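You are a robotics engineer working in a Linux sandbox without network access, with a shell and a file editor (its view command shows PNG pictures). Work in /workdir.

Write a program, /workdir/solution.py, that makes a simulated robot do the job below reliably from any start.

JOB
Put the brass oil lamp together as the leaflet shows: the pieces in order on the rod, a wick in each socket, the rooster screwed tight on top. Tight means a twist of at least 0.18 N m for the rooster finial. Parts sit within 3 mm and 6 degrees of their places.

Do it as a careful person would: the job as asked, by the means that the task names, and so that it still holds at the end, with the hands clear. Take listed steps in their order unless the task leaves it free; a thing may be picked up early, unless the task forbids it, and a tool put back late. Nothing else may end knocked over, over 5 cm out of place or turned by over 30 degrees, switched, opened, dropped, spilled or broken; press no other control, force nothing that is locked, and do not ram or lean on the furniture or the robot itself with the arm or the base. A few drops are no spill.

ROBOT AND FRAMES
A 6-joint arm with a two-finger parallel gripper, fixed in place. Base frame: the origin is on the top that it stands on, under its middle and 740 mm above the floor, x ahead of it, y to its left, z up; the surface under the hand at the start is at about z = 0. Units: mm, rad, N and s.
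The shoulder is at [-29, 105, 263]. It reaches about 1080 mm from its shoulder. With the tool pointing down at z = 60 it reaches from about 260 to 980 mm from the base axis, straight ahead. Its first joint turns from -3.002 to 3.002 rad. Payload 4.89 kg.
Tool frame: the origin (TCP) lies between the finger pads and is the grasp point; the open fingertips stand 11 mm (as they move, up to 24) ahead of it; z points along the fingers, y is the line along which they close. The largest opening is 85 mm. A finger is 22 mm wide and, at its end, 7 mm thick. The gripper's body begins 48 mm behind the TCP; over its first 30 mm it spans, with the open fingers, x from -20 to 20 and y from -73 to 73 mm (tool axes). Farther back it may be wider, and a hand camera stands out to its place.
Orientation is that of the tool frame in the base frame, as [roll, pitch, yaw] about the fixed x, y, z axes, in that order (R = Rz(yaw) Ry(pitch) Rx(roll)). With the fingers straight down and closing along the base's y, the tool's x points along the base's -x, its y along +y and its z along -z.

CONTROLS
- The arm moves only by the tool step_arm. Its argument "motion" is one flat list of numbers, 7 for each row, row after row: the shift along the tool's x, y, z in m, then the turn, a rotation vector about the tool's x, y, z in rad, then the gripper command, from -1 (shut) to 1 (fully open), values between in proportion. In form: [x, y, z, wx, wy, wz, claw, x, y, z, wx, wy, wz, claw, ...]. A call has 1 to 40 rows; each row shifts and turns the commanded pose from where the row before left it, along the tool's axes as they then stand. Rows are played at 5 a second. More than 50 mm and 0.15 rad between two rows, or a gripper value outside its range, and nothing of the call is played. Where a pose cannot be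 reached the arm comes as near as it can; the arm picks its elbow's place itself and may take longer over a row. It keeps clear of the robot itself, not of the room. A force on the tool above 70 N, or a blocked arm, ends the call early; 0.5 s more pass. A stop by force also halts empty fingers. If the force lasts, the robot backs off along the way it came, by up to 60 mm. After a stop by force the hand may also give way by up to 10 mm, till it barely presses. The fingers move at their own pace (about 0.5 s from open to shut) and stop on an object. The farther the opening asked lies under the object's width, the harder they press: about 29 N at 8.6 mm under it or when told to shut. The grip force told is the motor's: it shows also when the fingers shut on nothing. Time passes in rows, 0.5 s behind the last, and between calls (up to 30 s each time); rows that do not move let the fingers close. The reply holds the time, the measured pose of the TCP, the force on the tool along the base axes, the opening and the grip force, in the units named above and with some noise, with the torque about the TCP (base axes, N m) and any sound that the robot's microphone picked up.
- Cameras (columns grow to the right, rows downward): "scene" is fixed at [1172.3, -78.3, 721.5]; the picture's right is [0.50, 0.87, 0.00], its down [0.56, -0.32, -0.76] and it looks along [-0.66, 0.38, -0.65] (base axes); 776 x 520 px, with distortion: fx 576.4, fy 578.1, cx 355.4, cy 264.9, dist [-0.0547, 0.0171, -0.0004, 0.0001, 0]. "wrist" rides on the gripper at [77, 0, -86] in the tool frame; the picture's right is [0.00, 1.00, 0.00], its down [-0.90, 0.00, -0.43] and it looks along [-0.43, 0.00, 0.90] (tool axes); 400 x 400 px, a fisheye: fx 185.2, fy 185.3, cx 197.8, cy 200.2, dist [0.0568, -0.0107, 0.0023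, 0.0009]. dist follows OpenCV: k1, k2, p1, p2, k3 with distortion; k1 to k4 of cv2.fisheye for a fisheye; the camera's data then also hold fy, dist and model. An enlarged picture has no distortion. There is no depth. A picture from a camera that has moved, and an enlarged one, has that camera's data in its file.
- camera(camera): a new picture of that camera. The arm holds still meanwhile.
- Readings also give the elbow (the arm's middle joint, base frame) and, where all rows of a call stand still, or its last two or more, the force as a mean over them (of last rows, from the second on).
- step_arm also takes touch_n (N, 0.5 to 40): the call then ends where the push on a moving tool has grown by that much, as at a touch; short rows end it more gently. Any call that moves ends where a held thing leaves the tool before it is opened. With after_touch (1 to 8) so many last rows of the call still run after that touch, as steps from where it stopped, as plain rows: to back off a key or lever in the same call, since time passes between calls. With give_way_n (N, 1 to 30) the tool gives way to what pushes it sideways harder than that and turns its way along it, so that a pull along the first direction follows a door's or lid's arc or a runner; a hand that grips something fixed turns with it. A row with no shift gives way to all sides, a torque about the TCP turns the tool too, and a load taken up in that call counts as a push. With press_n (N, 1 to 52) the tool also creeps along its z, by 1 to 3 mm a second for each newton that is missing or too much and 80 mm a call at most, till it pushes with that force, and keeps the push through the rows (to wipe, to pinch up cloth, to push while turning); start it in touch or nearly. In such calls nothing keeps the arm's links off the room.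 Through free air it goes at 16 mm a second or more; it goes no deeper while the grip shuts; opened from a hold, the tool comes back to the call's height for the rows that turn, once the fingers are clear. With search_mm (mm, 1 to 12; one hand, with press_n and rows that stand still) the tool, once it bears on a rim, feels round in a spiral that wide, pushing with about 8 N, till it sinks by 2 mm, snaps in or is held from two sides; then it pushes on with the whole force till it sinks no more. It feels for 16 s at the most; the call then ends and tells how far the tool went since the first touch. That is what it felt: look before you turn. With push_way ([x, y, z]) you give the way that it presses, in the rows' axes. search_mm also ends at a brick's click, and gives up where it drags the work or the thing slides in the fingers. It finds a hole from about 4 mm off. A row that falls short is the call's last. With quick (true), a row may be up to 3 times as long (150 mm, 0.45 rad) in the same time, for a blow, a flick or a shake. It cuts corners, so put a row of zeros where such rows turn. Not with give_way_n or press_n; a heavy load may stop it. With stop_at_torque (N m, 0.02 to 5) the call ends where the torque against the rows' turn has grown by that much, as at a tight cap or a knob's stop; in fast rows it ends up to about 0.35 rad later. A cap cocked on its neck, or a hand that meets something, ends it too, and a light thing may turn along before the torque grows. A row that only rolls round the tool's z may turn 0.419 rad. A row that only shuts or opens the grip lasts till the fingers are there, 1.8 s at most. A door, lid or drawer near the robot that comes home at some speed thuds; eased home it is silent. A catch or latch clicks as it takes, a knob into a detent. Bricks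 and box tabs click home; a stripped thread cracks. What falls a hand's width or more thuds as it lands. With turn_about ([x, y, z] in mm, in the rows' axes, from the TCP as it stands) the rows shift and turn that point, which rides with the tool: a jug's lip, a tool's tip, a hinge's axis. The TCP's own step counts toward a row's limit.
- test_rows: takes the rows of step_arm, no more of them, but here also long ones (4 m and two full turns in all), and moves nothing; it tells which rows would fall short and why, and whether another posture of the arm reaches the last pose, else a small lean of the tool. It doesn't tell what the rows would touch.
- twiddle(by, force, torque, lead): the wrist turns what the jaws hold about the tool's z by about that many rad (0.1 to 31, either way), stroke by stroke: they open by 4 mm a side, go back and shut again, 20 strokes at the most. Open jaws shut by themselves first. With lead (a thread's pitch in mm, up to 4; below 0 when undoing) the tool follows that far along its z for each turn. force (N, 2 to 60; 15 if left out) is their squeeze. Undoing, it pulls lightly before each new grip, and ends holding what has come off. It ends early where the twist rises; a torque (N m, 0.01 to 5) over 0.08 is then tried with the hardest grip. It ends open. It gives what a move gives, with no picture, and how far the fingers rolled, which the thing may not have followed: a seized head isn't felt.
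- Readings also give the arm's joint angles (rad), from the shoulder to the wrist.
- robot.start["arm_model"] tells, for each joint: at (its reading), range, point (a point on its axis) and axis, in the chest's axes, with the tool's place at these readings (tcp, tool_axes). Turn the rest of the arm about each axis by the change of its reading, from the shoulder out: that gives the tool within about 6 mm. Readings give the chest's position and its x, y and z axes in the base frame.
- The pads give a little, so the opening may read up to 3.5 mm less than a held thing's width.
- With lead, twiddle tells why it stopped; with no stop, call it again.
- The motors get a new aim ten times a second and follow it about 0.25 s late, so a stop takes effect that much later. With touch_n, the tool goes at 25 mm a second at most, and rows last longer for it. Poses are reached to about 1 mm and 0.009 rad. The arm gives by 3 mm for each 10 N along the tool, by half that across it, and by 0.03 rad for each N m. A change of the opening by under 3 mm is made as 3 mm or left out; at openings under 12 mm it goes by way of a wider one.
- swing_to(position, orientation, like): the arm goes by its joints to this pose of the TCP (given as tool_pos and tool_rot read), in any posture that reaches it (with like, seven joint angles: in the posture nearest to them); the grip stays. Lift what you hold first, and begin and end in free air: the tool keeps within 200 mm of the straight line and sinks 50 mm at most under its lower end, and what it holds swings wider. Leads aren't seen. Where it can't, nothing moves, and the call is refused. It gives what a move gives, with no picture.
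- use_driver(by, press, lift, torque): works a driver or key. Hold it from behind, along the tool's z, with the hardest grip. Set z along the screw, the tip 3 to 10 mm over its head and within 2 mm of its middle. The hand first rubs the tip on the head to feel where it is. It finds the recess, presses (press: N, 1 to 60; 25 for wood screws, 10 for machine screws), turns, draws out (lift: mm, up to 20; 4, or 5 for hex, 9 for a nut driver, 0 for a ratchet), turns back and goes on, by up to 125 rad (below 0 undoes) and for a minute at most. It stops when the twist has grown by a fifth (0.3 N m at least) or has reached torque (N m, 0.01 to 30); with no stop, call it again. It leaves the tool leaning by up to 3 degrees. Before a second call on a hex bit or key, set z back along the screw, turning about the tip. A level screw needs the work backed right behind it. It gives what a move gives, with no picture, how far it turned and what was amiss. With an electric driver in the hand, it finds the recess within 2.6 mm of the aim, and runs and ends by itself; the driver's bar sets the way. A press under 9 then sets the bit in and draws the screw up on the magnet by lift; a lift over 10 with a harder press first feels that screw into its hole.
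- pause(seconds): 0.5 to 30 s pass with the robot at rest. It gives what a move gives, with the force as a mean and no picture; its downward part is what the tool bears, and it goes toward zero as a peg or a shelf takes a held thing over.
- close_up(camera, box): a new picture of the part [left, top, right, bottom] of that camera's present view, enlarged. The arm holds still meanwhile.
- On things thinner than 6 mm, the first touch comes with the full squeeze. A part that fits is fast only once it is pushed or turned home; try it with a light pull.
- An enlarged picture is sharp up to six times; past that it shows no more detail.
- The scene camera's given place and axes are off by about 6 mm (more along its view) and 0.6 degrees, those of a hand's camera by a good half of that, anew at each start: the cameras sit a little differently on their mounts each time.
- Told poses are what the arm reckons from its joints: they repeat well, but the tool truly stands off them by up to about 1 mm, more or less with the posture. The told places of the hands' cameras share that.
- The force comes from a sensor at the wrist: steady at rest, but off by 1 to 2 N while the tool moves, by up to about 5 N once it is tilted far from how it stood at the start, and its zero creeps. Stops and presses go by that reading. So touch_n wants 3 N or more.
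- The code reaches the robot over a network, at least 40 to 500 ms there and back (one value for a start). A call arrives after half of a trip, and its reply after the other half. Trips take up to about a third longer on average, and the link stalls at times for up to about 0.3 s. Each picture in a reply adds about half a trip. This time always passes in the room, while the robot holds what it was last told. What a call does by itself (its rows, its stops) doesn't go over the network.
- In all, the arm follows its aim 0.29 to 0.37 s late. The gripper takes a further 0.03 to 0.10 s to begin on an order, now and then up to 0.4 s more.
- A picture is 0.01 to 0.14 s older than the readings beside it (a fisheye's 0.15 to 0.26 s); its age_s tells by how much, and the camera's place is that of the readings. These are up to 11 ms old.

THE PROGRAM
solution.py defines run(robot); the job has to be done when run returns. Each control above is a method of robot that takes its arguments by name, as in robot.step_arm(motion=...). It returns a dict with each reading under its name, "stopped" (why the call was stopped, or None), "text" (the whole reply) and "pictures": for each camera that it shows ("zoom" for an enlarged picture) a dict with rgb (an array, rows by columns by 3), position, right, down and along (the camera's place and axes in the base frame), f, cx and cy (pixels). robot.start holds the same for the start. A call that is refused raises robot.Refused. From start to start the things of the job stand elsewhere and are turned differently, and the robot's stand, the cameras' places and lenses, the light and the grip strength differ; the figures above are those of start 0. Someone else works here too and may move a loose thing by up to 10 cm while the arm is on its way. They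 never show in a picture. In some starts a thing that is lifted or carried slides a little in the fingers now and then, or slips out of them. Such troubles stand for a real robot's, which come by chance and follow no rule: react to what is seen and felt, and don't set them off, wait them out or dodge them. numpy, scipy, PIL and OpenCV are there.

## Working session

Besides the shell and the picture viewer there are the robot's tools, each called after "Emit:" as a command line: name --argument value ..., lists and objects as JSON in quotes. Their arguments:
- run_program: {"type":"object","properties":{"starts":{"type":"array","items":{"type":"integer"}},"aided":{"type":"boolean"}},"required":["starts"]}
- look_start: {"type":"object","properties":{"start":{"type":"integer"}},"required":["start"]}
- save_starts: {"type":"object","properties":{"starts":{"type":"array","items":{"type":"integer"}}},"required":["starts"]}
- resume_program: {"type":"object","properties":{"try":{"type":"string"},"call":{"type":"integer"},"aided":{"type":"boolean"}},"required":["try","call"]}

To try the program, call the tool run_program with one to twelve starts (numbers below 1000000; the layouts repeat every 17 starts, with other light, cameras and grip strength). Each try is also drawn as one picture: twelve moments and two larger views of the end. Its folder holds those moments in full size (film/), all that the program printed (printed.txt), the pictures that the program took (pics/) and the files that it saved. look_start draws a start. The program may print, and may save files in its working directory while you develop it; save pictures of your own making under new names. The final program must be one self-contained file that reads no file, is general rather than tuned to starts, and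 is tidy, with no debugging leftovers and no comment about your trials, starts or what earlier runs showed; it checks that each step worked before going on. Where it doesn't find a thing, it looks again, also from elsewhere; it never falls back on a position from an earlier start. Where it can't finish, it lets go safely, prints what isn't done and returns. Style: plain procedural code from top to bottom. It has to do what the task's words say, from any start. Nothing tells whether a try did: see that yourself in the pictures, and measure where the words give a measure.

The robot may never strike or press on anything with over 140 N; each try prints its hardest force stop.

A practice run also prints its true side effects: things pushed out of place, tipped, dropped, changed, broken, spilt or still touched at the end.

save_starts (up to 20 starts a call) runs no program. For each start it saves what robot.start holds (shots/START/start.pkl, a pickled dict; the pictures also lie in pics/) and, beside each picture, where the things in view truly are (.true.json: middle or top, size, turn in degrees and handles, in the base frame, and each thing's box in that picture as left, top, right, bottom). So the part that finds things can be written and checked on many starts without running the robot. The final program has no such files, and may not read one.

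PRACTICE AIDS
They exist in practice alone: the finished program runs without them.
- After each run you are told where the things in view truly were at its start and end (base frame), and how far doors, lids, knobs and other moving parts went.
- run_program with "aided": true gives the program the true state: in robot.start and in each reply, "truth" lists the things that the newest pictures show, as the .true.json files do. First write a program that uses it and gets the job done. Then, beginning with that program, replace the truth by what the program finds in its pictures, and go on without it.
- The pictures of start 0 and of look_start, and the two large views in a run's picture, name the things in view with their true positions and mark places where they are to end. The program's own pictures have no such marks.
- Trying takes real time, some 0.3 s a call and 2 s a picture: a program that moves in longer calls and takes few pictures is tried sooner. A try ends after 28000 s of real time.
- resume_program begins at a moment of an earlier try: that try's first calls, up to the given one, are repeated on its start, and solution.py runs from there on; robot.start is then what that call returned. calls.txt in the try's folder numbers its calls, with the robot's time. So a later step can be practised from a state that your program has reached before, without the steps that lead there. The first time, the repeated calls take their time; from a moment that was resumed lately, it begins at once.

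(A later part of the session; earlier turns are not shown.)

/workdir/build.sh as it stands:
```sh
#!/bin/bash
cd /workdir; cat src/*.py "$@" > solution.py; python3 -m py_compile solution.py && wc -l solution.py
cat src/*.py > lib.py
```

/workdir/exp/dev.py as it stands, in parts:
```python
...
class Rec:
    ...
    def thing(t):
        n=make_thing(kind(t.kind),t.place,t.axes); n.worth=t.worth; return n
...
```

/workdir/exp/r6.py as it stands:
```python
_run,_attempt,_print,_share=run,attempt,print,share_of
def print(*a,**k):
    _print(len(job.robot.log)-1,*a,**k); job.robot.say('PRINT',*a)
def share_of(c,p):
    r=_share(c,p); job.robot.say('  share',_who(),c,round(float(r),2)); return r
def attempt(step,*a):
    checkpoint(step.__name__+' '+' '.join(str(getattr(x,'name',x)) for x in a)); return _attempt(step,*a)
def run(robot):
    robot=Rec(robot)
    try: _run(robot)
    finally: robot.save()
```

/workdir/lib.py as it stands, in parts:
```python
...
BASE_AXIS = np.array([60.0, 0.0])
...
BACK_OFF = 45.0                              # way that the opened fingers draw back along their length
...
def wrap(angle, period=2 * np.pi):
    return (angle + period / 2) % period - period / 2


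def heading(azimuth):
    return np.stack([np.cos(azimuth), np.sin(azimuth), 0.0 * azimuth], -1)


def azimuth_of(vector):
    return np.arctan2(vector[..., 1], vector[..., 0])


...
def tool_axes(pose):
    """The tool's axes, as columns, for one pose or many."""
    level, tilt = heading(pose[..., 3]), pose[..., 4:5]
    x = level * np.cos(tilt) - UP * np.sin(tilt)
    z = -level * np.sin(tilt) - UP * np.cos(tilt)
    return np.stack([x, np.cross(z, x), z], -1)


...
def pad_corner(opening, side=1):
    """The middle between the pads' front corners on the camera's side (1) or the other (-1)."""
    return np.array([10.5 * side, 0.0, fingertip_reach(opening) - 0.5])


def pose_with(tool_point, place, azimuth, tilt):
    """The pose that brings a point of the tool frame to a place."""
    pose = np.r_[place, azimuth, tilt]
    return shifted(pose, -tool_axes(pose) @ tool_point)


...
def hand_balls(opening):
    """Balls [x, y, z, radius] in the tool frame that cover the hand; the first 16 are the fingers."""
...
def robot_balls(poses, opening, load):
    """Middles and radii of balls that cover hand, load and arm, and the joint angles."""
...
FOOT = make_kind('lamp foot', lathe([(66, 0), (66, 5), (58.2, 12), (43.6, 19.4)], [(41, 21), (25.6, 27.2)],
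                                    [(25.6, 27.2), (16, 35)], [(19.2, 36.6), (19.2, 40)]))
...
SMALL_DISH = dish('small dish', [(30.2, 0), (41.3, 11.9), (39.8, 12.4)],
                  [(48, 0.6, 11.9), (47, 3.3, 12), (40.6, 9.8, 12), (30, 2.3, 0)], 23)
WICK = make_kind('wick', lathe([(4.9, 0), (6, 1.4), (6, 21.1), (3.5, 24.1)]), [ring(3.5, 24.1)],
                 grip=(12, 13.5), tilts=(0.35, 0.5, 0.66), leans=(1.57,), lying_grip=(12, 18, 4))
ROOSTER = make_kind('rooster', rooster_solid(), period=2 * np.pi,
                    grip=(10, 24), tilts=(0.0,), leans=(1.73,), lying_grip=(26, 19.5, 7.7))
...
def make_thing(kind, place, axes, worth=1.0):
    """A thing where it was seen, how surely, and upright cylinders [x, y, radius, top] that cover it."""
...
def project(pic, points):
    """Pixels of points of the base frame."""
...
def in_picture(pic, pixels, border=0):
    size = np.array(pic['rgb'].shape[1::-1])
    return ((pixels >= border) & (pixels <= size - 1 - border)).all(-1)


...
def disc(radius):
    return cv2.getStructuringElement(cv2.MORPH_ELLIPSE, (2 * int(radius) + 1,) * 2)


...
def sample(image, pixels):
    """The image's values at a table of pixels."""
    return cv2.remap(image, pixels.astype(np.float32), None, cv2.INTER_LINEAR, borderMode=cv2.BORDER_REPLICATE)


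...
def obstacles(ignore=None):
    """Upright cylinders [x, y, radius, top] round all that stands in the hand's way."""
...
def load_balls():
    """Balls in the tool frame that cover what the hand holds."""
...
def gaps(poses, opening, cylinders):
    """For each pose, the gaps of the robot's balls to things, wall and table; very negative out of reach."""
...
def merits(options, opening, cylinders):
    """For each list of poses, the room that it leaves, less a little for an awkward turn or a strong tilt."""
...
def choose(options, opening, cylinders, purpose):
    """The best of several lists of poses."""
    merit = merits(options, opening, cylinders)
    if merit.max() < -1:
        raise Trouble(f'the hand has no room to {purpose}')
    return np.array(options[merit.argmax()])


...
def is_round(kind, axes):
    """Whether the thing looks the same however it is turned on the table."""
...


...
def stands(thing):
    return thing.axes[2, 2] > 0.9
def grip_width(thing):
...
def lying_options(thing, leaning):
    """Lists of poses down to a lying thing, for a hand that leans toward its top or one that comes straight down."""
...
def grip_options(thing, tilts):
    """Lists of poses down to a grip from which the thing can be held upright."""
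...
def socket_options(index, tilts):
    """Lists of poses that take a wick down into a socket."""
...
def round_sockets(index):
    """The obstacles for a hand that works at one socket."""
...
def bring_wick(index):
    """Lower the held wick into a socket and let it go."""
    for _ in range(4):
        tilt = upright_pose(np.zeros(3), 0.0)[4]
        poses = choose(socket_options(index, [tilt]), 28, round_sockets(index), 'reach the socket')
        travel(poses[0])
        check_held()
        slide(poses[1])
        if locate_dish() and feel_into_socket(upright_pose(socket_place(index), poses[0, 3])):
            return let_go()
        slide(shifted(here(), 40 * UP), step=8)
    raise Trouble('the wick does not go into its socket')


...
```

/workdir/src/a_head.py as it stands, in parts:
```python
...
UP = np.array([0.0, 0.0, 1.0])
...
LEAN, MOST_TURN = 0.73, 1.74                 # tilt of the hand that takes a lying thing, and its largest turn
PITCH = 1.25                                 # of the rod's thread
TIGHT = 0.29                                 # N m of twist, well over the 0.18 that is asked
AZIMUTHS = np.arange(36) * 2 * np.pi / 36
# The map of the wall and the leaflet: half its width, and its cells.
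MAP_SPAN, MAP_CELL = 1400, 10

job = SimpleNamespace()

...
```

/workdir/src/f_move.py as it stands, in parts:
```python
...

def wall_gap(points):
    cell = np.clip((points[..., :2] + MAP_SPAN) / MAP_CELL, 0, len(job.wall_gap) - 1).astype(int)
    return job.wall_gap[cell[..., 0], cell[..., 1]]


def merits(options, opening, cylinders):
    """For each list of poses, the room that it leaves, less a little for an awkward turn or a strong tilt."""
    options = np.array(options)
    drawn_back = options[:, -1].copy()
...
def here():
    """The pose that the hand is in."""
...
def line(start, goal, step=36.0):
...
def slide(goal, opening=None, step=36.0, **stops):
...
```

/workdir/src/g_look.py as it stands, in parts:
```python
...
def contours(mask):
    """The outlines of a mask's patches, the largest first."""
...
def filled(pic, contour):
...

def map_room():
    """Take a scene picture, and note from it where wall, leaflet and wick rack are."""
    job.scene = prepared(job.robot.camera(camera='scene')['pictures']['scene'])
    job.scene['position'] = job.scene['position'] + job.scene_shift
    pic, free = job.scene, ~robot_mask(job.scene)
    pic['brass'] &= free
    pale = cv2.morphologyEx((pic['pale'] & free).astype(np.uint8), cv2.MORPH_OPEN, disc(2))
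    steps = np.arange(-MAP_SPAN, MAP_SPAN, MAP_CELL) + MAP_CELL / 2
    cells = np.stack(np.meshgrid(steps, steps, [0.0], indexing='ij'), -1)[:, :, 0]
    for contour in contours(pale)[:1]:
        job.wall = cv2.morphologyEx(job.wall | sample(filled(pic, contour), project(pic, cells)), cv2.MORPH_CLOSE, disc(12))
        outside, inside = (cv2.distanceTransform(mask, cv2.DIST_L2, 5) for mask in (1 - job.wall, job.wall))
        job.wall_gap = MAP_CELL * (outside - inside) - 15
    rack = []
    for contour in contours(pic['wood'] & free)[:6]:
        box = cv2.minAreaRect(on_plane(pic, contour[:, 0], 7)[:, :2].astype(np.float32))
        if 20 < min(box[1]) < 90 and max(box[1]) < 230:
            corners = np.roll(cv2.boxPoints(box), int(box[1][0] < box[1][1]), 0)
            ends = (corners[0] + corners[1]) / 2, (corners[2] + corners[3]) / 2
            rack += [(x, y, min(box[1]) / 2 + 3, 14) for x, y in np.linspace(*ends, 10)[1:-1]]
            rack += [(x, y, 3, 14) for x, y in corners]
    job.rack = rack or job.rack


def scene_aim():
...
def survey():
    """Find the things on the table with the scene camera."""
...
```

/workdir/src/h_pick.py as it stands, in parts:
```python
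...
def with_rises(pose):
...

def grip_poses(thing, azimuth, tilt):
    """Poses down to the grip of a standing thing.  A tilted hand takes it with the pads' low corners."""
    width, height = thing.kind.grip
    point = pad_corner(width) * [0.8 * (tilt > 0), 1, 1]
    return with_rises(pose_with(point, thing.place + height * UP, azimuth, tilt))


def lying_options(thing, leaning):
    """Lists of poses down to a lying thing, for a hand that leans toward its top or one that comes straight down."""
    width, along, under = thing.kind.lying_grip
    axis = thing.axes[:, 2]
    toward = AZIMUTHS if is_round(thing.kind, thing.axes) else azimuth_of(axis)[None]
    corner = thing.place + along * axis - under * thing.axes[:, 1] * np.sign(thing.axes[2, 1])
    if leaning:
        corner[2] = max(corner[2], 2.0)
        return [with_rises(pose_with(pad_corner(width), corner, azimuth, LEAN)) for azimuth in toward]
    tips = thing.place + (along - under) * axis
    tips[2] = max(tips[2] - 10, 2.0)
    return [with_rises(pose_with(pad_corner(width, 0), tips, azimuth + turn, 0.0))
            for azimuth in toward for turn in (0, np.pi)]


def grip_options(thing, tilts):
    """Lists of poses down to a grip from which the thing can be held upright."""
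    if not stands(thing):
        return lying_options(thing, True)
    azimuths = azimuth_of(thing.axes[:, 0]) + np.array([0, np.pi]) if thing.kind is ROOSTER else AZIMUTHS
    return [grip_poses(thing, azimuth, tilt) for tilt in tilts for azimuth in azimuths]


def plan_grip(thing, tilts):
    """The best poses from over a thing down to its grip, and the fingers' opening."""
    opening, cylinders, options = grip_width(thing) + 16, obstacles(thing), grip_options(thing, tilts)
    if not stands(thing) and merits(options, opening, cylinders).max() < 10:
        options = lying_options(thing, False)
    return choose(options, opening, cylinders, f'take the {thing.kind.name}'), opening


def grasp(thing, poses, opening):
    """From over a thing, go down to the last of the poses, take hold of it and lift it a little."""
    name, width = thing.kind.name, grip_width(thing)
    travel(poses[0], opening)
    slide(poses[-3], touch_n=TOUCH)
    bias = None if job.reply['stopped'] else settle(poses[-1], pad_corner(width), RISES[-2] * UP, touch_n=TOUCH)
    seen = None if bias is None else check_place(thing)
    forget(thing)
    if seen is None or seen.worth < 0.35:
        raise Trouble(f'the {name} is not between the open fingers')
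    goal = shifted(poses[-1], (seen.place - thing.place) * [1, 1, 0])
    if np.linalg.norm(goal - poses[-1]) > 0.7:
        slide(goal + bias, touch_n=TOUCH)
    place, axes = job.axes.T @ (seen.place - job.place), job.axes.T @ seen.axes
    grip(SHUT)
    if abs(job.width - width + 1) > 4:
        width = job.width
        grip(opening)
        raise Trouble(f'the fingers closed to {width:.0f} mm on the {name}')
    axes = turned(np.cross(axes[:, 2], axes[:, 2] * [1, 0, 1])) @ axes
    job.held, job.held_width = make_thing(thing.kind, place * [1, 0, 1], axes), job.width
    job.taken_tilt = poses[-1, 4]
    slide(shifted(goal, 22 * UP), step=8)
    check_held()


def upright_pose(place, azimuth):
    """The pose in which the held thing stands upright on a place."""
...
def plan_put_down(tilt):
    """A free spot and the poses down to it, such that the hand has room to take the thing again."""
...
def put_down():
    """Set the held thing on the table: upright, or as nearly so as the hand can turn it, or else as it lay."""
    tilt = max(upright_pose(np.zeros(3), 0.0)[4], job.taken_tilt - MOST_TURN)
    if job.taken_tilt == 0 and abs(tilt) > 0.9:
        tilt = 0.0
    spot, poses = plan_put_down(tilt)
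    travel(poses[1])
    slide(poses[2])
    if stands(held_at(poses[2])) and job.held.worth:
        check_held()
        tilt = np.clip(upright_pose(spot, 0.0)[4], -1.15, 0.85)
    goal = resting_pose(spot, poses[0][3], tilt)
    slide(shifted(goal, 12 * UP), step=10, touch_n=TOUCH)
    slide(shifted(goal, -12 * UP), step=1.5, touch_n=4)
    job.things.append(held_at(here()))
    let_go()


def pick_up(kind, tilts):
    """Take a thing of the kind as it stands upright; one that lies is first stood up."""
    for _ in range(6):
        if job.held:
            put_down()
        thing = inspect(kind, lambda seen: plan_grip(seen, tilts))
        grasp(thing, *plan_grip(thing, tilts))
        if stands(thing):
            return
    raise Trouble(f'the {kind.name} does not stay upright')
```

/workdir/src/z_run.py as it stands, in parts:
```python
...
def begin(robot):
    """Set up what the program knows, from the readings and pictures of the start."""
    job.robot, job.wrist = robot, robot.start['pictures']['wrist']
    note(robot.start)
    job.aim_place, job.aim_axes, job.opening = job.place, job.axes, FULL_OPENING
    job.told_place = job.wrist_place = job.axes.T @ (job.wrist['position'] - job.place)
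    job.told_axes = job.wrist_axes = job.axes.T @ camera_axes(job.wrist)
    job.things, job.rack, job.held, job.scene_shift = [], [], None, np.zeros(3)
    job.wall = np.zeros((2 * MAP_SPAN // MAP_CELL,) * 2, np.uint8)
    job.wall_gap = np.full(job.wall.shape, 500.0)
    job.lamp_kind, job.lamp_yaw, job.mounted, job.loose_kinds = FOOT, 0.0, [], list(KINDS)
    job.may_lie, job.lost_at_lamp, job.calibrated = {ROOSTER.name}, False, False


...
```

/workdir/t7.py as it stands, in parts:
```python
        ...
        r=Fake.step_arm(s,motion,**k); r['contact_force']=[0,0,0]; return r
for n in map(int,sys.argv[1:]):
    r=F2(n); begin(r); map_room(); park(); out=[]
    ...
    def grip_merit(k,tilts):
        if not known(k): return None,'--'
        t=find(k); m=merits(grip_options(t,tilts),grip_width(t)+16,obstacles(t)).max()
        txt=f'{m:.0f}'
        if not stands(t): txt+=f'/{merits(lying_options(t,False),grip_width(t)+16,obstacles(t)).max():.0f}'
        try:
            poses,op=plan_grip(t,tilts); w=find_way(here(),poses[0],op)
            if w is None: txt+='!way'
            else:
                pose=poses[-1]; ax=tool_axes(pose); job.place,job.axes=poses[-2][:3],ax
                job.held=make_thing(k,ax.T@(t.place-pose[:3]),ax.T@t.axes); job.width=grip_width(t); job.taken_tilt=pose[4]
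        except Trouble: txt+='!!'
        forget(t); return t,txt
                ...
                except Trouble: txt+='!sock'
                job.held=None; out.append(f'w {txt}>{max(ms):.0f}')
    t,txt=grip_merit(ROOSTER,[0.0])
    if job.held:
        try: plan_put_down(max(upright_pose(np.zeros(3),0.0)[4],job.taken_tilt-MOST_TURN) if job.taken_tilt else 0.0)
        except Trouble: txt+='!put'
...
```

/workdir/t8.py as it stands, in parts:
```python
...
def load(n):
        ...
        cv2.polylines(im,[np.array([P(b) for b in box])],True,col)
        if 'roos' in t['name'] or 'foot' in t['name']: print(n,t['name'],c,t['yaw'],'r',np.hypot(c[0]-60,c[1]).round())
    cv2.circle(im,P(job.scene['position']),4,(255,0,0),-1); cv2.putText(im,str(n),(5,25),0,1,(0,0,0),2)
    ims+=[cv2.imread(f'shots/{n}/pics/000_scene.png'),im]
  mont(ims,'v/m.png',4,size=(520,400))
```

View /workdir/v/m.png

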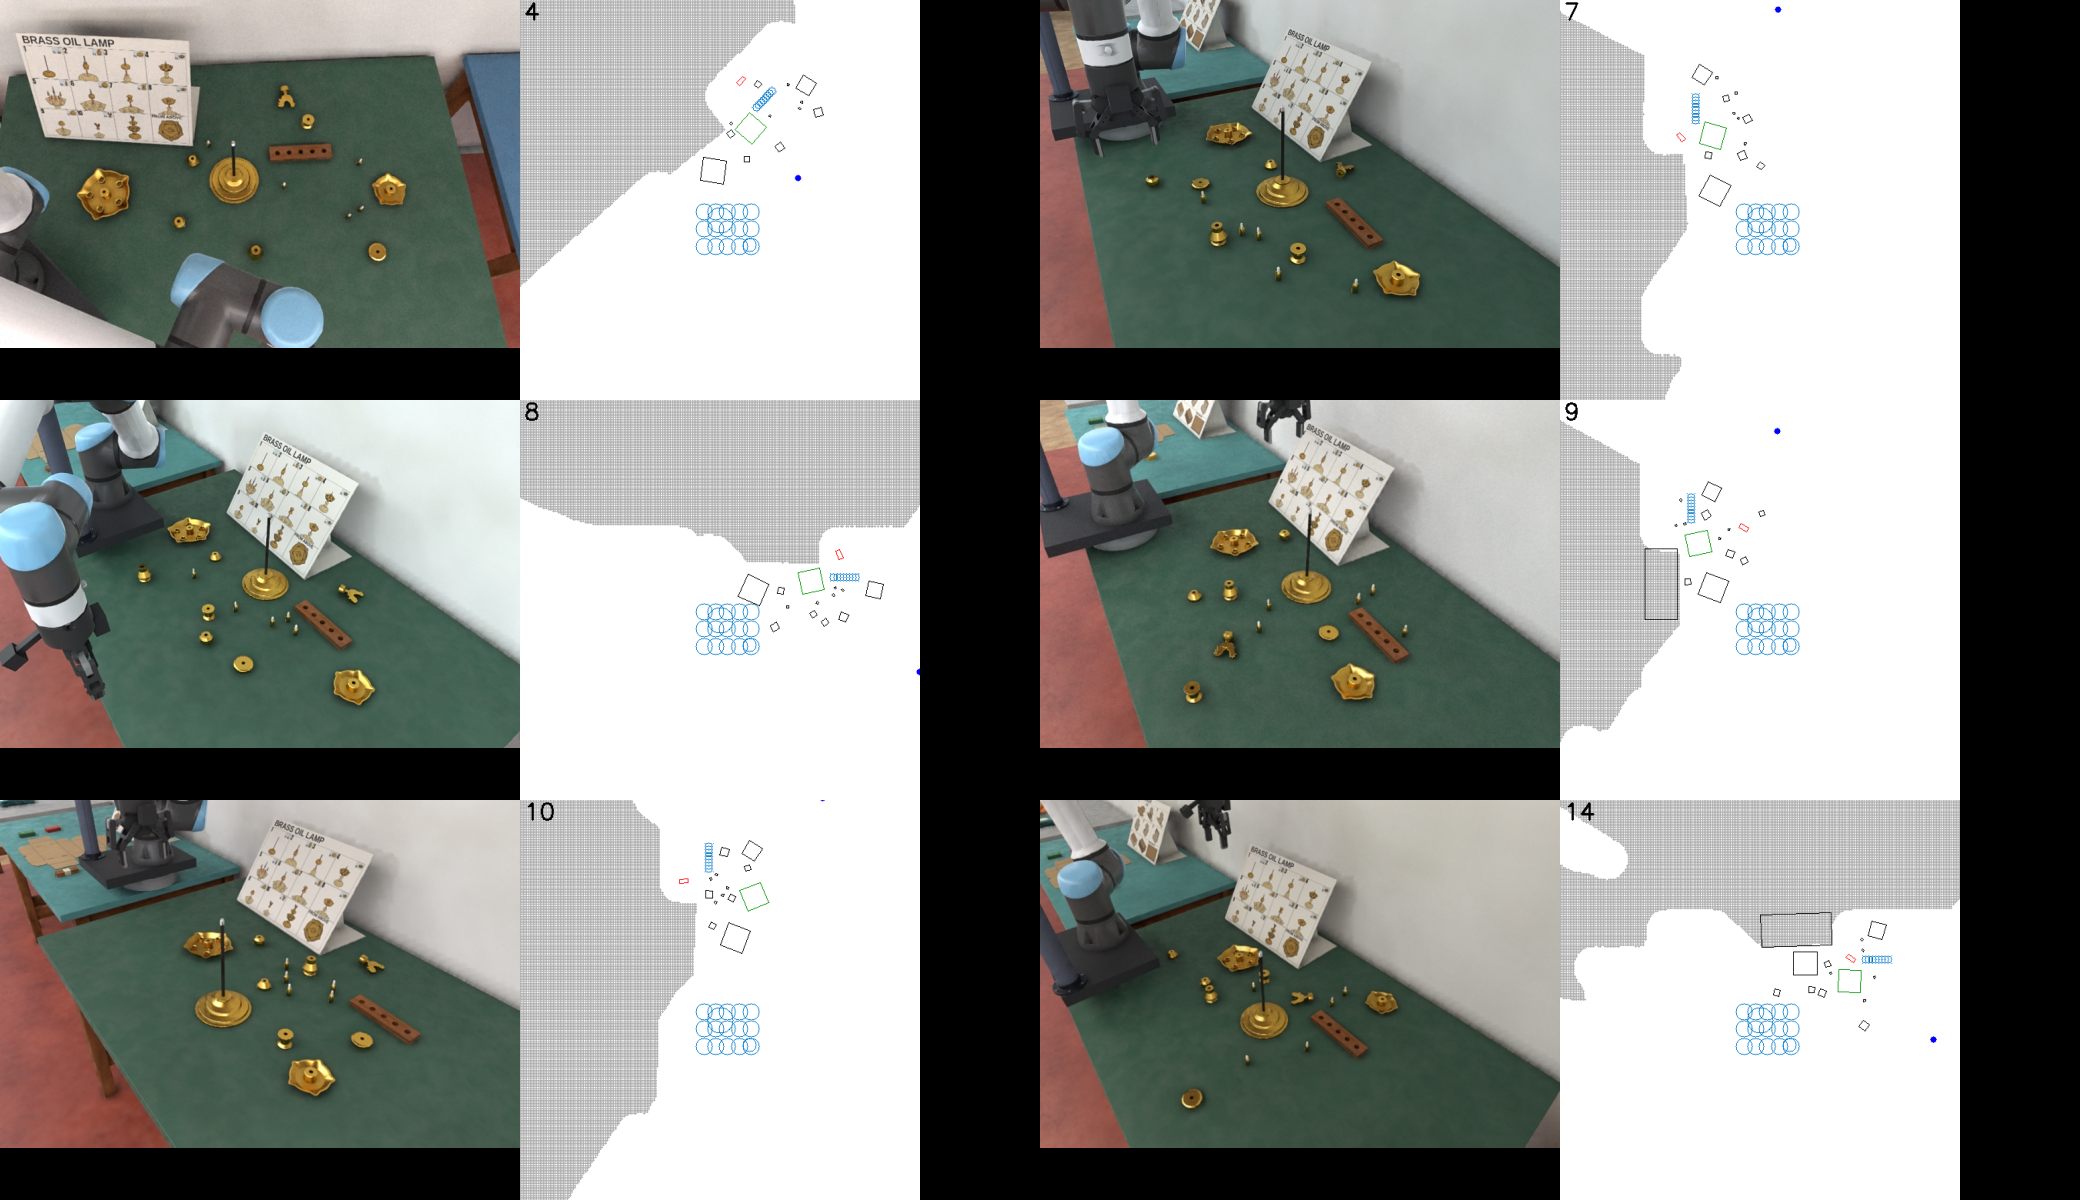

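```bash
cd /workdir && python3 - <<'EOF'
s=open('t7.py').read()
s=s.replace("for n in map(int,sys.argv[1:]):","""def why(options,opening,cyl):
    o=np.array(options); m=merits(o,opening,cyl); k=m.argmax()
    if m[k]>8: return ''
    ps=o[k]; b=ps[-1].copy(); b[:3]-=BACK_OFF*tool_axes(b)[:,2]; ps=np.vstack([ps,b])
    g=gaps(ps,opening,cyl); i,j=np.unravel_index(g.argmin(),g.shape); M,R,J=robot_balls(ps,opening,load_balls()); nb=M.shape[1]
    if g.min()==-500: return f'<reach {np.round(J[i],1)}>'
    part=j//nb; j%=nb; nh=len(hand_balls(opening))
    return f'<{["thing","wall","table"][part]} pose{i} ball{j if j<nh else "A%d"%(j-nh-len(load_balls()))} at {M[i,j]} tilt {ps[0,4]:.2f}>'
for n in map(int,sys.argv[1:]):""")
s=s.replace("txt=f'{m:.0f}'","txt=f'{m:.0f}'+(why(grip_options(t,tilts),grip_width(t)+16,obstacles(t)) if stands(t) else '')")
s=s.replace("grip_width(t)+16,obstacles(t)).max():.0f}'","grip_width(t)+16,obstacles(t)).max():.0f}'+why(lying_options(t,False),grip_width(t)+16,obstacles(t))")
s=s.replace("out.append(f'w {txt}>{max(ms):.0f}')","out.append(f'w {txt}>{max(ms):.0f}'+why(socket_options(i,WICK.tilts),28,round_sockets(i)))")
open('t7.py','w').write(s)
EOF
(timeout 560 python3 t7.py 4 7 8 9 > v/a.txt 2>&1 &  timeout 560 python3 t7.py 10 11 14 0 > v/b.txt 2>&1; wait); cat v/a.txt v/b.txt | tr '|' '\n' | grep '<\|^[0-9]* \['
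```

```text
4 [] tall 36
w 32!sock>-5<wall pose5 ballA20 at [551. -59. 431.] tilt 0.35>
rooster -16/-7<wall pose4 ballA28 at [472.  18. 432.] tilt 0.00>!!
7 [] tall 33
rooster -151/-20<thing pose4 ballA10 at [555. 292. 268.] tilt 0.00>!!
-36/-35<wall pose0 ballA17 at [480. 444. 388.] tilt 0.00>!!
8 [] tall 32
w 24!sock>-21<wall pose0 ballA16 at [ 380. -615.  524.] tilt 0.66>
w 32!sock>-24<wall pose5 ball23 at [ 391. -496.  258.] tilt 0.35>
rooster -500/-73<wall pose0 ballA16 at [ 408. -583.  388.] tilt 0.00>!!
-71/-23<wall pose0 ballA16 at [ 423. -621.  388.] tilt 0.00>!!
9 [] tall 35
w 32!sock>-11<wall pose0 ballA16 at [514. 487. 522.] tilt 0.66>
10 [] tall 32
flat -7<wall pose1 ballA25 at [333.  92. 338.] tilt 0.66>!!
waisted -1<thing pose4 ballA16 at [ 815. -256.  231.] tilt 0.66>
small -38<thing pose5 ballA16 at [ 803. -182.  193.] tilt 0.66>!!
rooster -500/-97<wall pose3 ballA28 at [424. 170. 455.] tilt 0.00>!!
-121/-97<wall pose0 ballA28 at [430. 170. 444.] tilt 0.00>!!
11 [] tall 34
rooster -500/-4<thing pose4 ballA16 at [343. 143. 268.] tilt 0.00>!!
14 [] tall 34
rooster -38/-17<thing pose4 ballA10 at [ 286. -518.  268.] tilt 0.00>!!
30/-11<thing pose4 ball31 at [ 350. -484.  123.] tilt 0.00>
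0 [] tall 35
rooster 31/-27<wall pose0 ballA16 at [448. 492. 388.] tilt 0.00>
```

```bash
cd /workdir && python3 - <<'EOF'
def sub(path,old,new,count=1):
    s=open(path).read(); assert old in s,(path,old); open(path,'w').write(s.replace(old,new,count))
sub('src/a_head.py',"MAP_SPAN, MAP_CELL = 1400, 10\n","MAP_SPAN, MAP_CELL = 1400, 10\nLEAFLET_HEIGHT, LEAFLET_LEAN = 270.0, 0.43\n")
sub('src/f_move.py','''def wall_gap(points):
    cell = np.clip((points[..., :2] + MAP_SPAN) / MAP_CELL, 0, len(job.wall_gap) - 1).astype(int)
    return job.wall_gap[cell[..., 0], cell[..., 1]]
''','''def wall_gap(points):
    """How far points keep from the wall, and from the leaflet that leans toward it."""
    cell = np.clip((points[..., :2] + MAP_SPAN) / MAP_CELL, 0, len(job.wall_gap) - 1).astype(int)
    out, height = points @ job.wall_normal, points[..., 2]
    to_face = (out - job.leaflet_front) * np.cos(LEAFLET_LEAN) + height * np.sin(LEAFLET_LEAN)
    over_leaflet = np.minimum(np.maximum(to_face, height - LEAFLET_HEIGHT), out - job.wall_front)
    return np.maximum(job.wall_gap[cell[..., 0], cell[..., 1]], over_leaflet) - 15
''')
sub('src/g_look.py','''def map_room():''','''def map_wall(pic, mask):
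    """Add the pale mask of wall and leaflet to the map, and find the lines along which they meet the table."""
    steps = np.arange(-MAP_SPAN, MAP_SPAN, MAP_CELL) + MAP_CELL / 2
    cells = np.stack(np.meshgrid(steps, steps, [0.0], indexing='ij'), -1)[:, :, 0]
    pixels = project(pic, cells)
    job.wall = cv2.morphologyEx(job.wall | sample(mask, pixels), cv2.MORPH_CLOSE, disc(12))
    outside, inside = (cv2.distanceTransform(part, cv2.DIST_L2, 5) for part in (1 - job.wall, job.wall))
    job.wall_gap = MAP_CELL * (outside - inside)
    table = sample(pic['bare'].astype(np.uint8), pixels) * in_picture(pic, pixels)
    edge = cells[(inside == 1) & (cv2.dilate(table, disc(2)) > 0)]
    if len(edge) > 40:
        normals = heading(np.radians(np.arange(0, 360, 0.5)))
        offsets = normals @ edge.T
        support = np.array([(np.abs(row[:, None] - row) < 9).sum(1) for row in offsets])
        support[offsets > (normals @ scene_aim())[:, None]] = 0
        best = support.max(1).argmax()
        job.wall_normal, job.leaflet_front = normals[best], np.sort(offsets[best])[-4]
        job.wall_front = offsets[best][support[best] > max(20, support.max() / 3)].min(initial=job.leaflet_front) + 10


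def map_room():''')
s=open('src/g_look.py').read()
a=s.index("    steps = np.arange(-MAP_SPAN",s.index('def map_room')); b=s.index("    rack = []")
s=s[:a]+"    for contour in contours(pale)[:1]:\n        map_wall(pic, filled(pic, contour))\n"+s[b:]
open('src/g_look.py','w').write(s)
sub('src/z_run.py',"    job.lamp_kind, job.lamp_yaw,","    job.wall_normal, job.wall_front, job.leaflet_front = np.zeros(3), MAP_SPAN, MAP_SPAN\n    job.lamp_kind, job.lamp_yaw,")
sub('t8.py',"    cv2.circle(im,P(job.scene","""    nn=job.wall_normal; tt=np.cross(UP,nn)
    for o,c in((job.wall_front,(0,0,255)),(job.leaflet_front,(255,0,255))): cv2.line(im,P(nn*o+1500*tt),P(nn*o-1500*tt),c)
    print('   wall',n,round(np.degrees(azimuth_of(nn))),round(job.wall_front),round(job.leaflet_front-job.wall_front),[(t['yaw'],round(np.array(t['centre'])@nn+96-job.leaflet_front)) for t in d if 'leaf' in t['name']])
    cv2.circle(im,P(job.scene""")
sub('t8.py',"ims+=[cv2.imread(f'shots/{n}/pics/000_scene.png'),im]","ims+=[im]")
sub('t8.py',"4,size=(520,400)","6,size=(330,330)")
sub('t8.py',"        if 'roos' in t['name'] or 'foot' in t['name']: print(n,t['name'],c,t['yaw'],'r',np.hypot(c[0]-60,c[1]).round())\n","")
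EOF
./build.sh exp/dev.py exp/r6.py; python3 t8.py $(seq 0 16)
```

```text
1656 solution.py
   wall 0 -89 -726 213 [(0.0, 7)]
   wall 1 -135 -690 230 []
   wall 2 -89 -718 234 []
   wall 3 -89 -707 234 []
   wall 4 -135 -669 259 []
   wall 5 -180 -701 228 []
   wall 6 -45 -735 273 []
   wall 7 -90 -704 259 []
   wall 8 180 -632 223 []
   wall 9 -89 -711 233 [(0.0, -12)]
   wall 10 -91 -378 220 []
   wall 11 -92 -742 226 [(0.0, 11)]
   wall 12 -135 -669 266 []
   wall 13 -45 -633 223 [(45.0, 3)]
   wall 14 -180 -729 534 [(-88.0, -310)]
   wall 15 179 -734 4 [(-89.0, 282)]
   wall 16 -45 -683 252 [(39.0, -6)]
```

View /workdir/v/m.png

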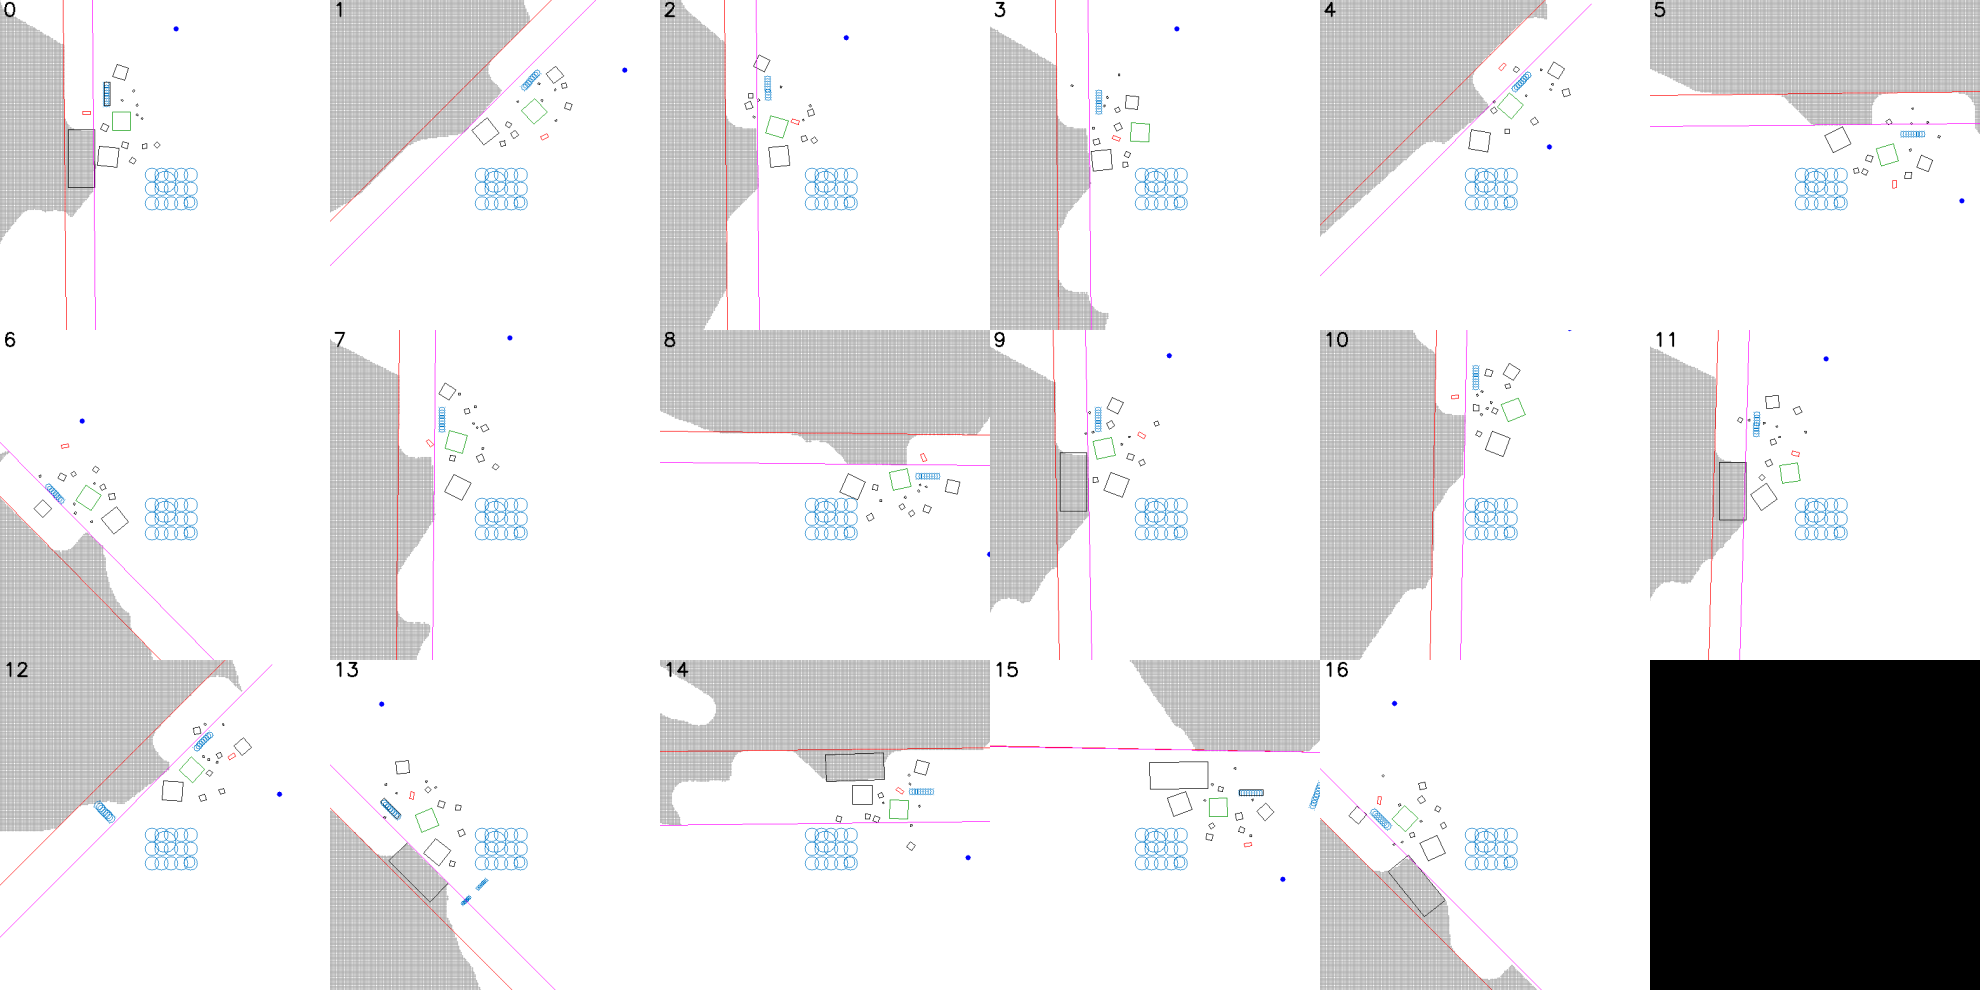

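```bash
cd /workdir && python3 - <<'EOF'
def sub(path,old,new,count=1):
    s=open(path).read(); assert old in s,(path,old); open(path,'w').write(s.replace(old,new,count))
sub('src/f_move.py','''    over_leaflet = np.minimum(np.maximum(to_face, height - LEAFLET_HEIGHT), out - job.wall_front)
    return np.maximum(job.wall_gap[cell[..., 0], cell[..., 1]], over_leaflet) - 15
''','''    to_leaflet = np.max([job.wall_gap[cell[..., 0], cell[..., 1]], to_face, height - LEAFLET_HEIGHT], 0)
    return np.minimum(to_leaflet, out - job.wall_front) - 15
''')
sub('src/g_look.py','''        job.wall_normal, job.leaflet_front = normals[best], np.sort(offsets[best])[-4]
        job.wall_front = offsets[best][support[best] > max(20, support.max() / 3)].min(initial=job.leaflet_front) + 10
''','''        job.wall_normal, offsets = normals[best], offsets[best]
        job.wall_front = offsets[support[best] > support.max() / 3].min() + 10
        job.leaflet_front = np.percentile(offsets[offsets < job.wall_front + 300], 98)
''')
sub('src/z_run.py',"np.zeros(3), MAP_SPAN, MAP_SPAN","np.zeros(3), -MAP_SPAN, MAP_SPAN")
sub('src/z_run.py',"    map_room()\n    survey()","    slide(np.r_[job.place[:2], 400, here()[3:]])\n    map_room()\n    survey()")
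EOF
./build.sh exp/dev.py exp/r6.py; python3 t8.py $(seq 0 16) | awk '{printf "%s:%s,%s ",$2,$4,$5}'; echo;  (timeout 560 python3 t7.py 4 7 8 9 2 > v/a.txt 2>&1 &  timeout 560 python3 t7.py 10 11 14 0 > v/b.txt 2>&1; wait); cat v/a.txt v/b.txt
```

```text
1658 solution.py
0:-726,215 1:-690,230 2:-718,234 3:-707,233 4:-669,259 5:-701,228 6:-735,273 7:-704,259 8:-632,223 9:-711,233 10:-378,220 11:-742,226 12:-669,266 13:-633,223 14:-729,245 15:-734,4 16:-683,252 
4 [] tall 36|flat 34|large 33|w 12>26|w 31>26|w 32>26|w 34>28|w 34>27|ball 33|waisted 31|small 34|cone 17|rooster -16/32|-500/33|spin 91
7 [] tall 33|flat 33|large 33|w 32>27|w 35>28|w 34>27|w 33>25|w 32>26|ball 33|waisted 33|small 34|cone 33|rooster -91/-20<thing pose4 ballA10 at [555. 292. 268.] tilt 0.00>!!|-36/-8<thing pose4 ballA11 at [547. 308. 268.] tilt 0.00>!!|spin 91
8 [] tall 32|flat 33|large 32|w 30>26|w 31>26|w 24>26|w 32>25|w 34>28|ball 32|waisted 33|small 34|cone 32|rooster -500/16|-69/30|spin 79
9 [] tall 35|flat 33|large 33|w 33>28|w 20>28|w 34>27|w 32>24|w 32>24|ball 32|waisted 34|small 34|cone 33|rooster 31/33|33/33|spin 91
2 [] tall 33|flat 30|large 33|w 33>27|w 25>24|w 31>25|w 34>28|w 35>28|ball 32|waisted 31|small 34|cone 33|rooster 31/13|-21/31|spin 93
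10 [] tall 34|flat 29|large 34|w 32>26|w 30>11|w 24>27|w 35>28|w 30>28|ball 34|waisted 31|small -38<thing pose5 ballA16 at [ 803. -182.  193.] tilt 0.66>!!|cone 33|rooster -500/-8<wall pose4 ballA17 at [795. 207. 268.] tilt 0.00>!!|-56/-7<wall pose4 ballA16 at [796. 206. 268.] tilt 0.00>!!|spin 85
11 [] tall 34|flat 34|large 33|w 32>20|w 35>22|w 35>27|w 30>24|w 31>26|ball 33|waisted 33|small 34|cone 32|rooster -500/-4<thing pose4 ballA16 at [343. 143. 268.] tilt 0.00>!!|-64/19|spin 55
14 [] tall 34|flat 33|large 33|w 31>26|w 32>26|w 33>25|w 28>27|w 32>28|ball 33|waisted 33|small 32|cone 31|rooster -38/-17<thing pose4 ballA10 at [ 286. -518.  268.] tilt 0.00>!!|30/-11<thing pose4 ball31 at [ 350. -484.  123.] tilt 0.00>|spin 80
0 [] tall 35|flat 28|large 33|w 29>26|w 33>26|w 34>27|w 34>28|w 35>27|ball 32|waisted 32|small 34|cone 32|rooster 31/30|-50/33|spin 92
```

```bash
cd /workdir && python3 - <<'EOF'
def sub(path,old,new,count=1):
    s=open(path).read(); assert old in s,(path,old); open(path,'w').write(s.replace(old,new,count))
s=open('src/h_pick.py').read()
a=s.index('def grip_poses'); b=s.index('def grasp')
s=s[:a]+'''def grip_poses(thing, azimuth, tilt):
    """Poses down to the grip of a standing thing.  A tilted hand takes it with the pads' low corners."""
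    width, height = thing.kind.grip
    point = pad_corner(width, 0.8 * np.sign(tilt))
    return with_rises(pose_with(point, thing.place + height * UP, azimuth, tilt))


def grip_azimuths(thing):
    """The sides from which the fingers can close on a thing."""
    if is_round(thing.kind, thing.axes) or stands(thing) and thing.kind is not ROOSTER:
        return AZIMUTHS
    return azimuth_of(thing.axes[:, 0 if stands(thing) else 2]) + np.array([0, np.pi])


def grip_options(thing, tilts):
    """Lists of poses down to a grip from which the thing can be held upright."""
    if stands(thing):
        return [grip_poses(thing, azimuth, tilt) for tilt in tilts for azimuth in grip_azimuths(thing)]
    width, along, under = thing.kind.lying_grip
    corner = thing.place + along * thing.axes[:, 2] - under * thing.axes[:, 1] * np.sign(thing.axes[2, 1])
    corner[2] = max(corner[2], 2.0)
    toward_top = AZIMUTHS if is_round(thing.kind, thing.axes) else grip_azimuths(thing)[:1]
    return [with_rises(pose_with(pad_corner(width), corner, azimuth, LEAN)) for azimuth in toward_top]


def fetch_options(thing):
    """Lists of poses down to any grip that will do to bring the thing to a better place."""
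    if stands(thing):
        return grip_options(thing, FETCH_TILTS)
    width, along, under = thing.kind.lying_grip
    middle, options = thing.place + (along - under) * thing.axes[:, 2], []
    for tilt in FETCH_TILTS:
        height = max(middle[2], 2 + 9 * np.cos(tilt) + 10.5 * abs(np.sin(tilt)))
        options += [with_rises(pose_with(pad_corner(width, 0) - 9 * UP, np.r_[middle[:2], height], azimuth, tilt))
                    for azimuth in grip_azimuths(thing)]
    return options


def plan_grip(thing, tilts):
    """The best poses from over a thing down to its grip, and the fingers' opening."""
    opening, cylinders, options = grip_width(thing) + 16, obstacles(thing), grip_options(thing, tilts)
    if merits(options, opening, cylinders).max() < 15:
        options += fetch_options(thing)
    return choose(options, opening, cylinders, f'take the {thing.kind.name}'), opening


'''+s[b:]
s=s.replace('''    tilt = max(upright_pose(np.zeros(3), 0.0)[4], job.taken_tilt - MOST_TURN)
    if job.taken_tilt == 0 and abs(tilt) > 0.9:
        tilt = 0.0
''','''    tilt = upright_pose(np.zeros(3), 0.0)[4]
    if abs(wrap(tilt - job.taken_tilt)) > 0.9:
        tilt = max(tilt, LEAN - MOST_TURN) if job.taken_tilt == LEAN else job.taken_tilt
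''')
s=s.replace("        if stands(thing):\n            return\n    raise","        if stands(thing) and job.taken_tilt in tilts:\n            return\n    raise")
s=s.replace('one that lies is first stood up."""','one that lies or is hard to get at is first moved."""')
open('src/h_pick.py','w').write(s)
sub('src/a_head.py',"PITCH = 1.25","FETCH_TILTS = (0.0, 0.15, -0.15, 0.3, -0.3, 0.45, -0.45, 0.6, -0.6, 0.74, -0.75)\nPITCH = 1.25")
s=open('t7.py').read()
s=s.replace("lying_options(t,False)","fetch_options(t)").replace("if not stands(t): txt+=","if m<15: txt+=").replace("(why(grip_options(t,tilts),grip_width(t)+16,obstacles(t)) if stands(t) else '')","''").replace("if m[k]>8: return ''","if m[k]>20: return f'({o[k,0,4]})'").replace("+why(socket_options(i,WICK.tilts),28,round_sockets(i))","")
s=s.replace("plan_put_down(max(upright_pose(np.zeros(3),0.0)[4],job.taken_tilt-MOST_TURN) if job.taken_tilt else 0.0)","plan_put_down(LEAN-MOST_TURN if job.taken_tilt==LEAN else job.taken_tilt)")
open('t7.py','w').write(s)
EOF
./build.sh exp/dev.py exp/r6.py; (timeout 560 python3 t7.py 4 7 8 3 15 > v/a.txt 2>&1 &  timeout 560 python3 t7.py 10 11 14 0 5 > v/b.txt 2>&1; wait); cat v/a.txt v/b.txt
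```

```text
1667 solution.py
4 [] tall 36|flat 34|large 33|w 12/14<thing pose4 ball22 at [599. -90. 115.] tilt 0.00>!sock>26|w 31>26|w 32>26|w 34>28|w 34>27|ball 33|waisted 31|small 34|cone 17|rooster -16/32(0.0)|-500/33(0.0)|spin 91
7 [] tall 33|flat 33|large 33|w 32>27|w 35>28|w 34>27|w 33>25|w 32>26|ball 33|waisted 33|small 34|cone 33|rooster -91/-3<wall pose5 ballA19 at [514. 524. 301.] tilt 0.30>!!|-36/-3<wall pose5 ballA19 at [516. 522. 311.] tilt -0.15>!!|spin 91
8 [] tall 32|flat 33|large 32|w 30>26|w 31>26|w 24>26|w 32>25|w 34>28|ball 32|waisted 33|small 34|cone 32|rooster -500/28(-0.3)|-69/31(0.0)|spin 79
3 [] tall 33|flat 32|large 33|w 21>25|w 32>26|w 31>26|w 35>25|w 35>26|ball 30|waisted 32|small 33|cone 32|rooster 13/32(0.0)|32|spin 91
15 [] tall 33|flat 32|large 33|w 31>28|w 33>26|w 29>27|w 29>24|w 34>26|ball 28|waisted 31|small 34|cone 33|rooster -8/29(0.15)|31|spin 88
10 [] tall 34|flat 29|large 34|w 32>26|w 30>11|w 24>27|w 35>28|w 30>28|ball 34|waisted 31|small -38/-32<thing pose5 ballA14 at [ 816. -220.  219.] tilt 0.60>!!|cone 33|rooster -500/-3<wall pose4 ballA15 at [814. 208. 281.] tilt -0.15>!!|-56/-7<wall pose4 ballA16 at [796. 206. 269.] tilt 0.00>!!|spin 85
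11 [] tall 34|flat 34|large 33|w 32>20|w 35>22|w 35>27|w 30>24|w 31>26|ball 33|waisted 33|small 34|cone 32|rooster -500/27(0.15)|-64/29(0.15)|spin 55
14 [] tall 34|flat 33|large 33|w 31>26|w 32>26|w 33>25|w 28>27|w 32>28|ball 33|waisted 33|small 32|cone 31|rooster -38/27(-0.3)|30|spin 80
0 [] tall 35|flat 28|large 33|w 29>26|w 33>26|w 34>27|w 34>28|w 35>27|ball 32|waisted 32|small 34|cone 32|rooster 31|-50/33(0.0)|spin 92
5 [] tall 34|flat 33|large 33|w 33>24|w 33>26|w 34>27|w 35>27|w 35>24|ball 27|waisted 31|small 34|cone 32|rooster 30|-23/26(-0.45)|spin 70
```

```bash
cd /workdir && python3 - <<'EOF'
def sub(path,old,new,count=1):
    s=open(path).read(); assert old in s,(path,old); open(path,'w').write(s.replace(old,new,count))
sub('src/f_move.py','''    to_leaflet = np.max([job.wall_gap[cell[..., 0], cell[..., 1]], to_face, height - LEAFLET_HEIGHT], 0)
    return np.minimum(to_leaflet, out - job.wall_front) - 15
''','''    beside, over = job.wall_gap[cell[..., 0], cell[..., 1]], np.maximum(to_face, height - LEAFLET_HEIGHT)
    both = (beside > 0) & (over > 0) & (out < job.leaflet_front)
    return np.minimum(np.where(both, np.hypot(beside, over), np.maximum(beside, over)), out - job.wall_front) - 15
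''')
EOF
./build.sh exp/dev.py exp/r6.py; python3 t7.py 7 10 | tr '|' '\n' | tail -n +2 | grep -A1 "rooster"; cat > t9.py <<'EOF'
from t8 import *
r,d=load(10)
for t in d:
    c=np.array(t['centre'])
    if 'foot' in t['name']: job.things.append(make_thing(FOOT,c*[1,1,0],np.eye(3))); print(c)
    if 'small' in t['name']: T=make_thing(SMALL_DISH,c*[1,1,0],np.eye(3)); print(c)
b=azimuth_of(BASE_AXIS-T.place[:2])
D=np.radians(np.arange(-70,71,7)); print('     ',np.degrees(D).astype(int))
for tilt in (0.3,0.45,0.55,0.66,0.75,0.85,0.95,1.1,1.25):
    row=[]
    for dl in D:
        p=np.array(grip_poses(T,b+dl+np.pi,-tilt)); row.append(gaps(p[2:],42,obstacles()).min())
    print(f'{tilt:5}',np.array(row).astype(int))
EOF
python3 t9.py
```

```text
1668 solution.py
rooster -91/10<thing pose4 ballA11 at [533. 334. 256.] tilt -0.30>
-36/15<wall pose5 ball29 at [498. 529. 161.] tilt -0.15>
--
rooster -500/21(-0.15)
-56/18<wall pose4 ballA16 at [796. 206. 269.] tilt 0.00>
[ 801. -205.  119.]
[1076. -191.   12.]
      [-70 -63 -56 -49 -42 -35 -28 -21 -14  -7   0   7  14  21  28  35  42  49  56  63  70]
  0.3 [-500 -500 -500 -500 -500 -500 -500 -500 -500 -500 -500 -500 -500 -500 -500 -500 -500 -500 -500 -500 -500]
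 0.45 [-500 -500 -500 -500 -500 -500 -500 -500 -500 -500 -500 -500 -500 -500 -500 -500 -500 -500 -500 -500 -500]
 0.55 [-500 -500 -500 -500 -500 -500 -500 -500 -500 -500 -500  -11 -500 -500 -500 -500 -500 -500 -500 -500 -500]
 0.66 [-500 -500 -500 -500 -500 -500 -500  -47 -500 -500 -500  -27  -23  -19  -20 -500 -500 -500 -500 -500 -500]
 0.75 [-500 -500 -500 -500 -500 -500  -34  -37 -500 -500 -500  -34  -37  -27  -34  -26 -500 -500 -500 -500 -500]
 0.85 [-500 -500 -500 -500 -500  -10  -31  -44 -500 -500 -500  -36  -47  -37  -44  -28 -500 -500 -500 -500 -500]
 0.95 [-500 -500 -500 -500 -500   -7  -32  -47 -500 -500 -500  -37  -42  -44  -41  -21   -3 -500 -500 -500 -500]
  1.1 [-500 -500 -500 -500 -500 -500  -36 -500 -500 -500 -500 -500  -46  -53  -44  -30 -500 -500 -500 -500 -500]
 1.25 [-500 -500 -500 -500 -500 -500 -500 -500 -500 -500 -500 -500  -80  -78  -76 -500 -500 -500 -500 -500 -500]
```

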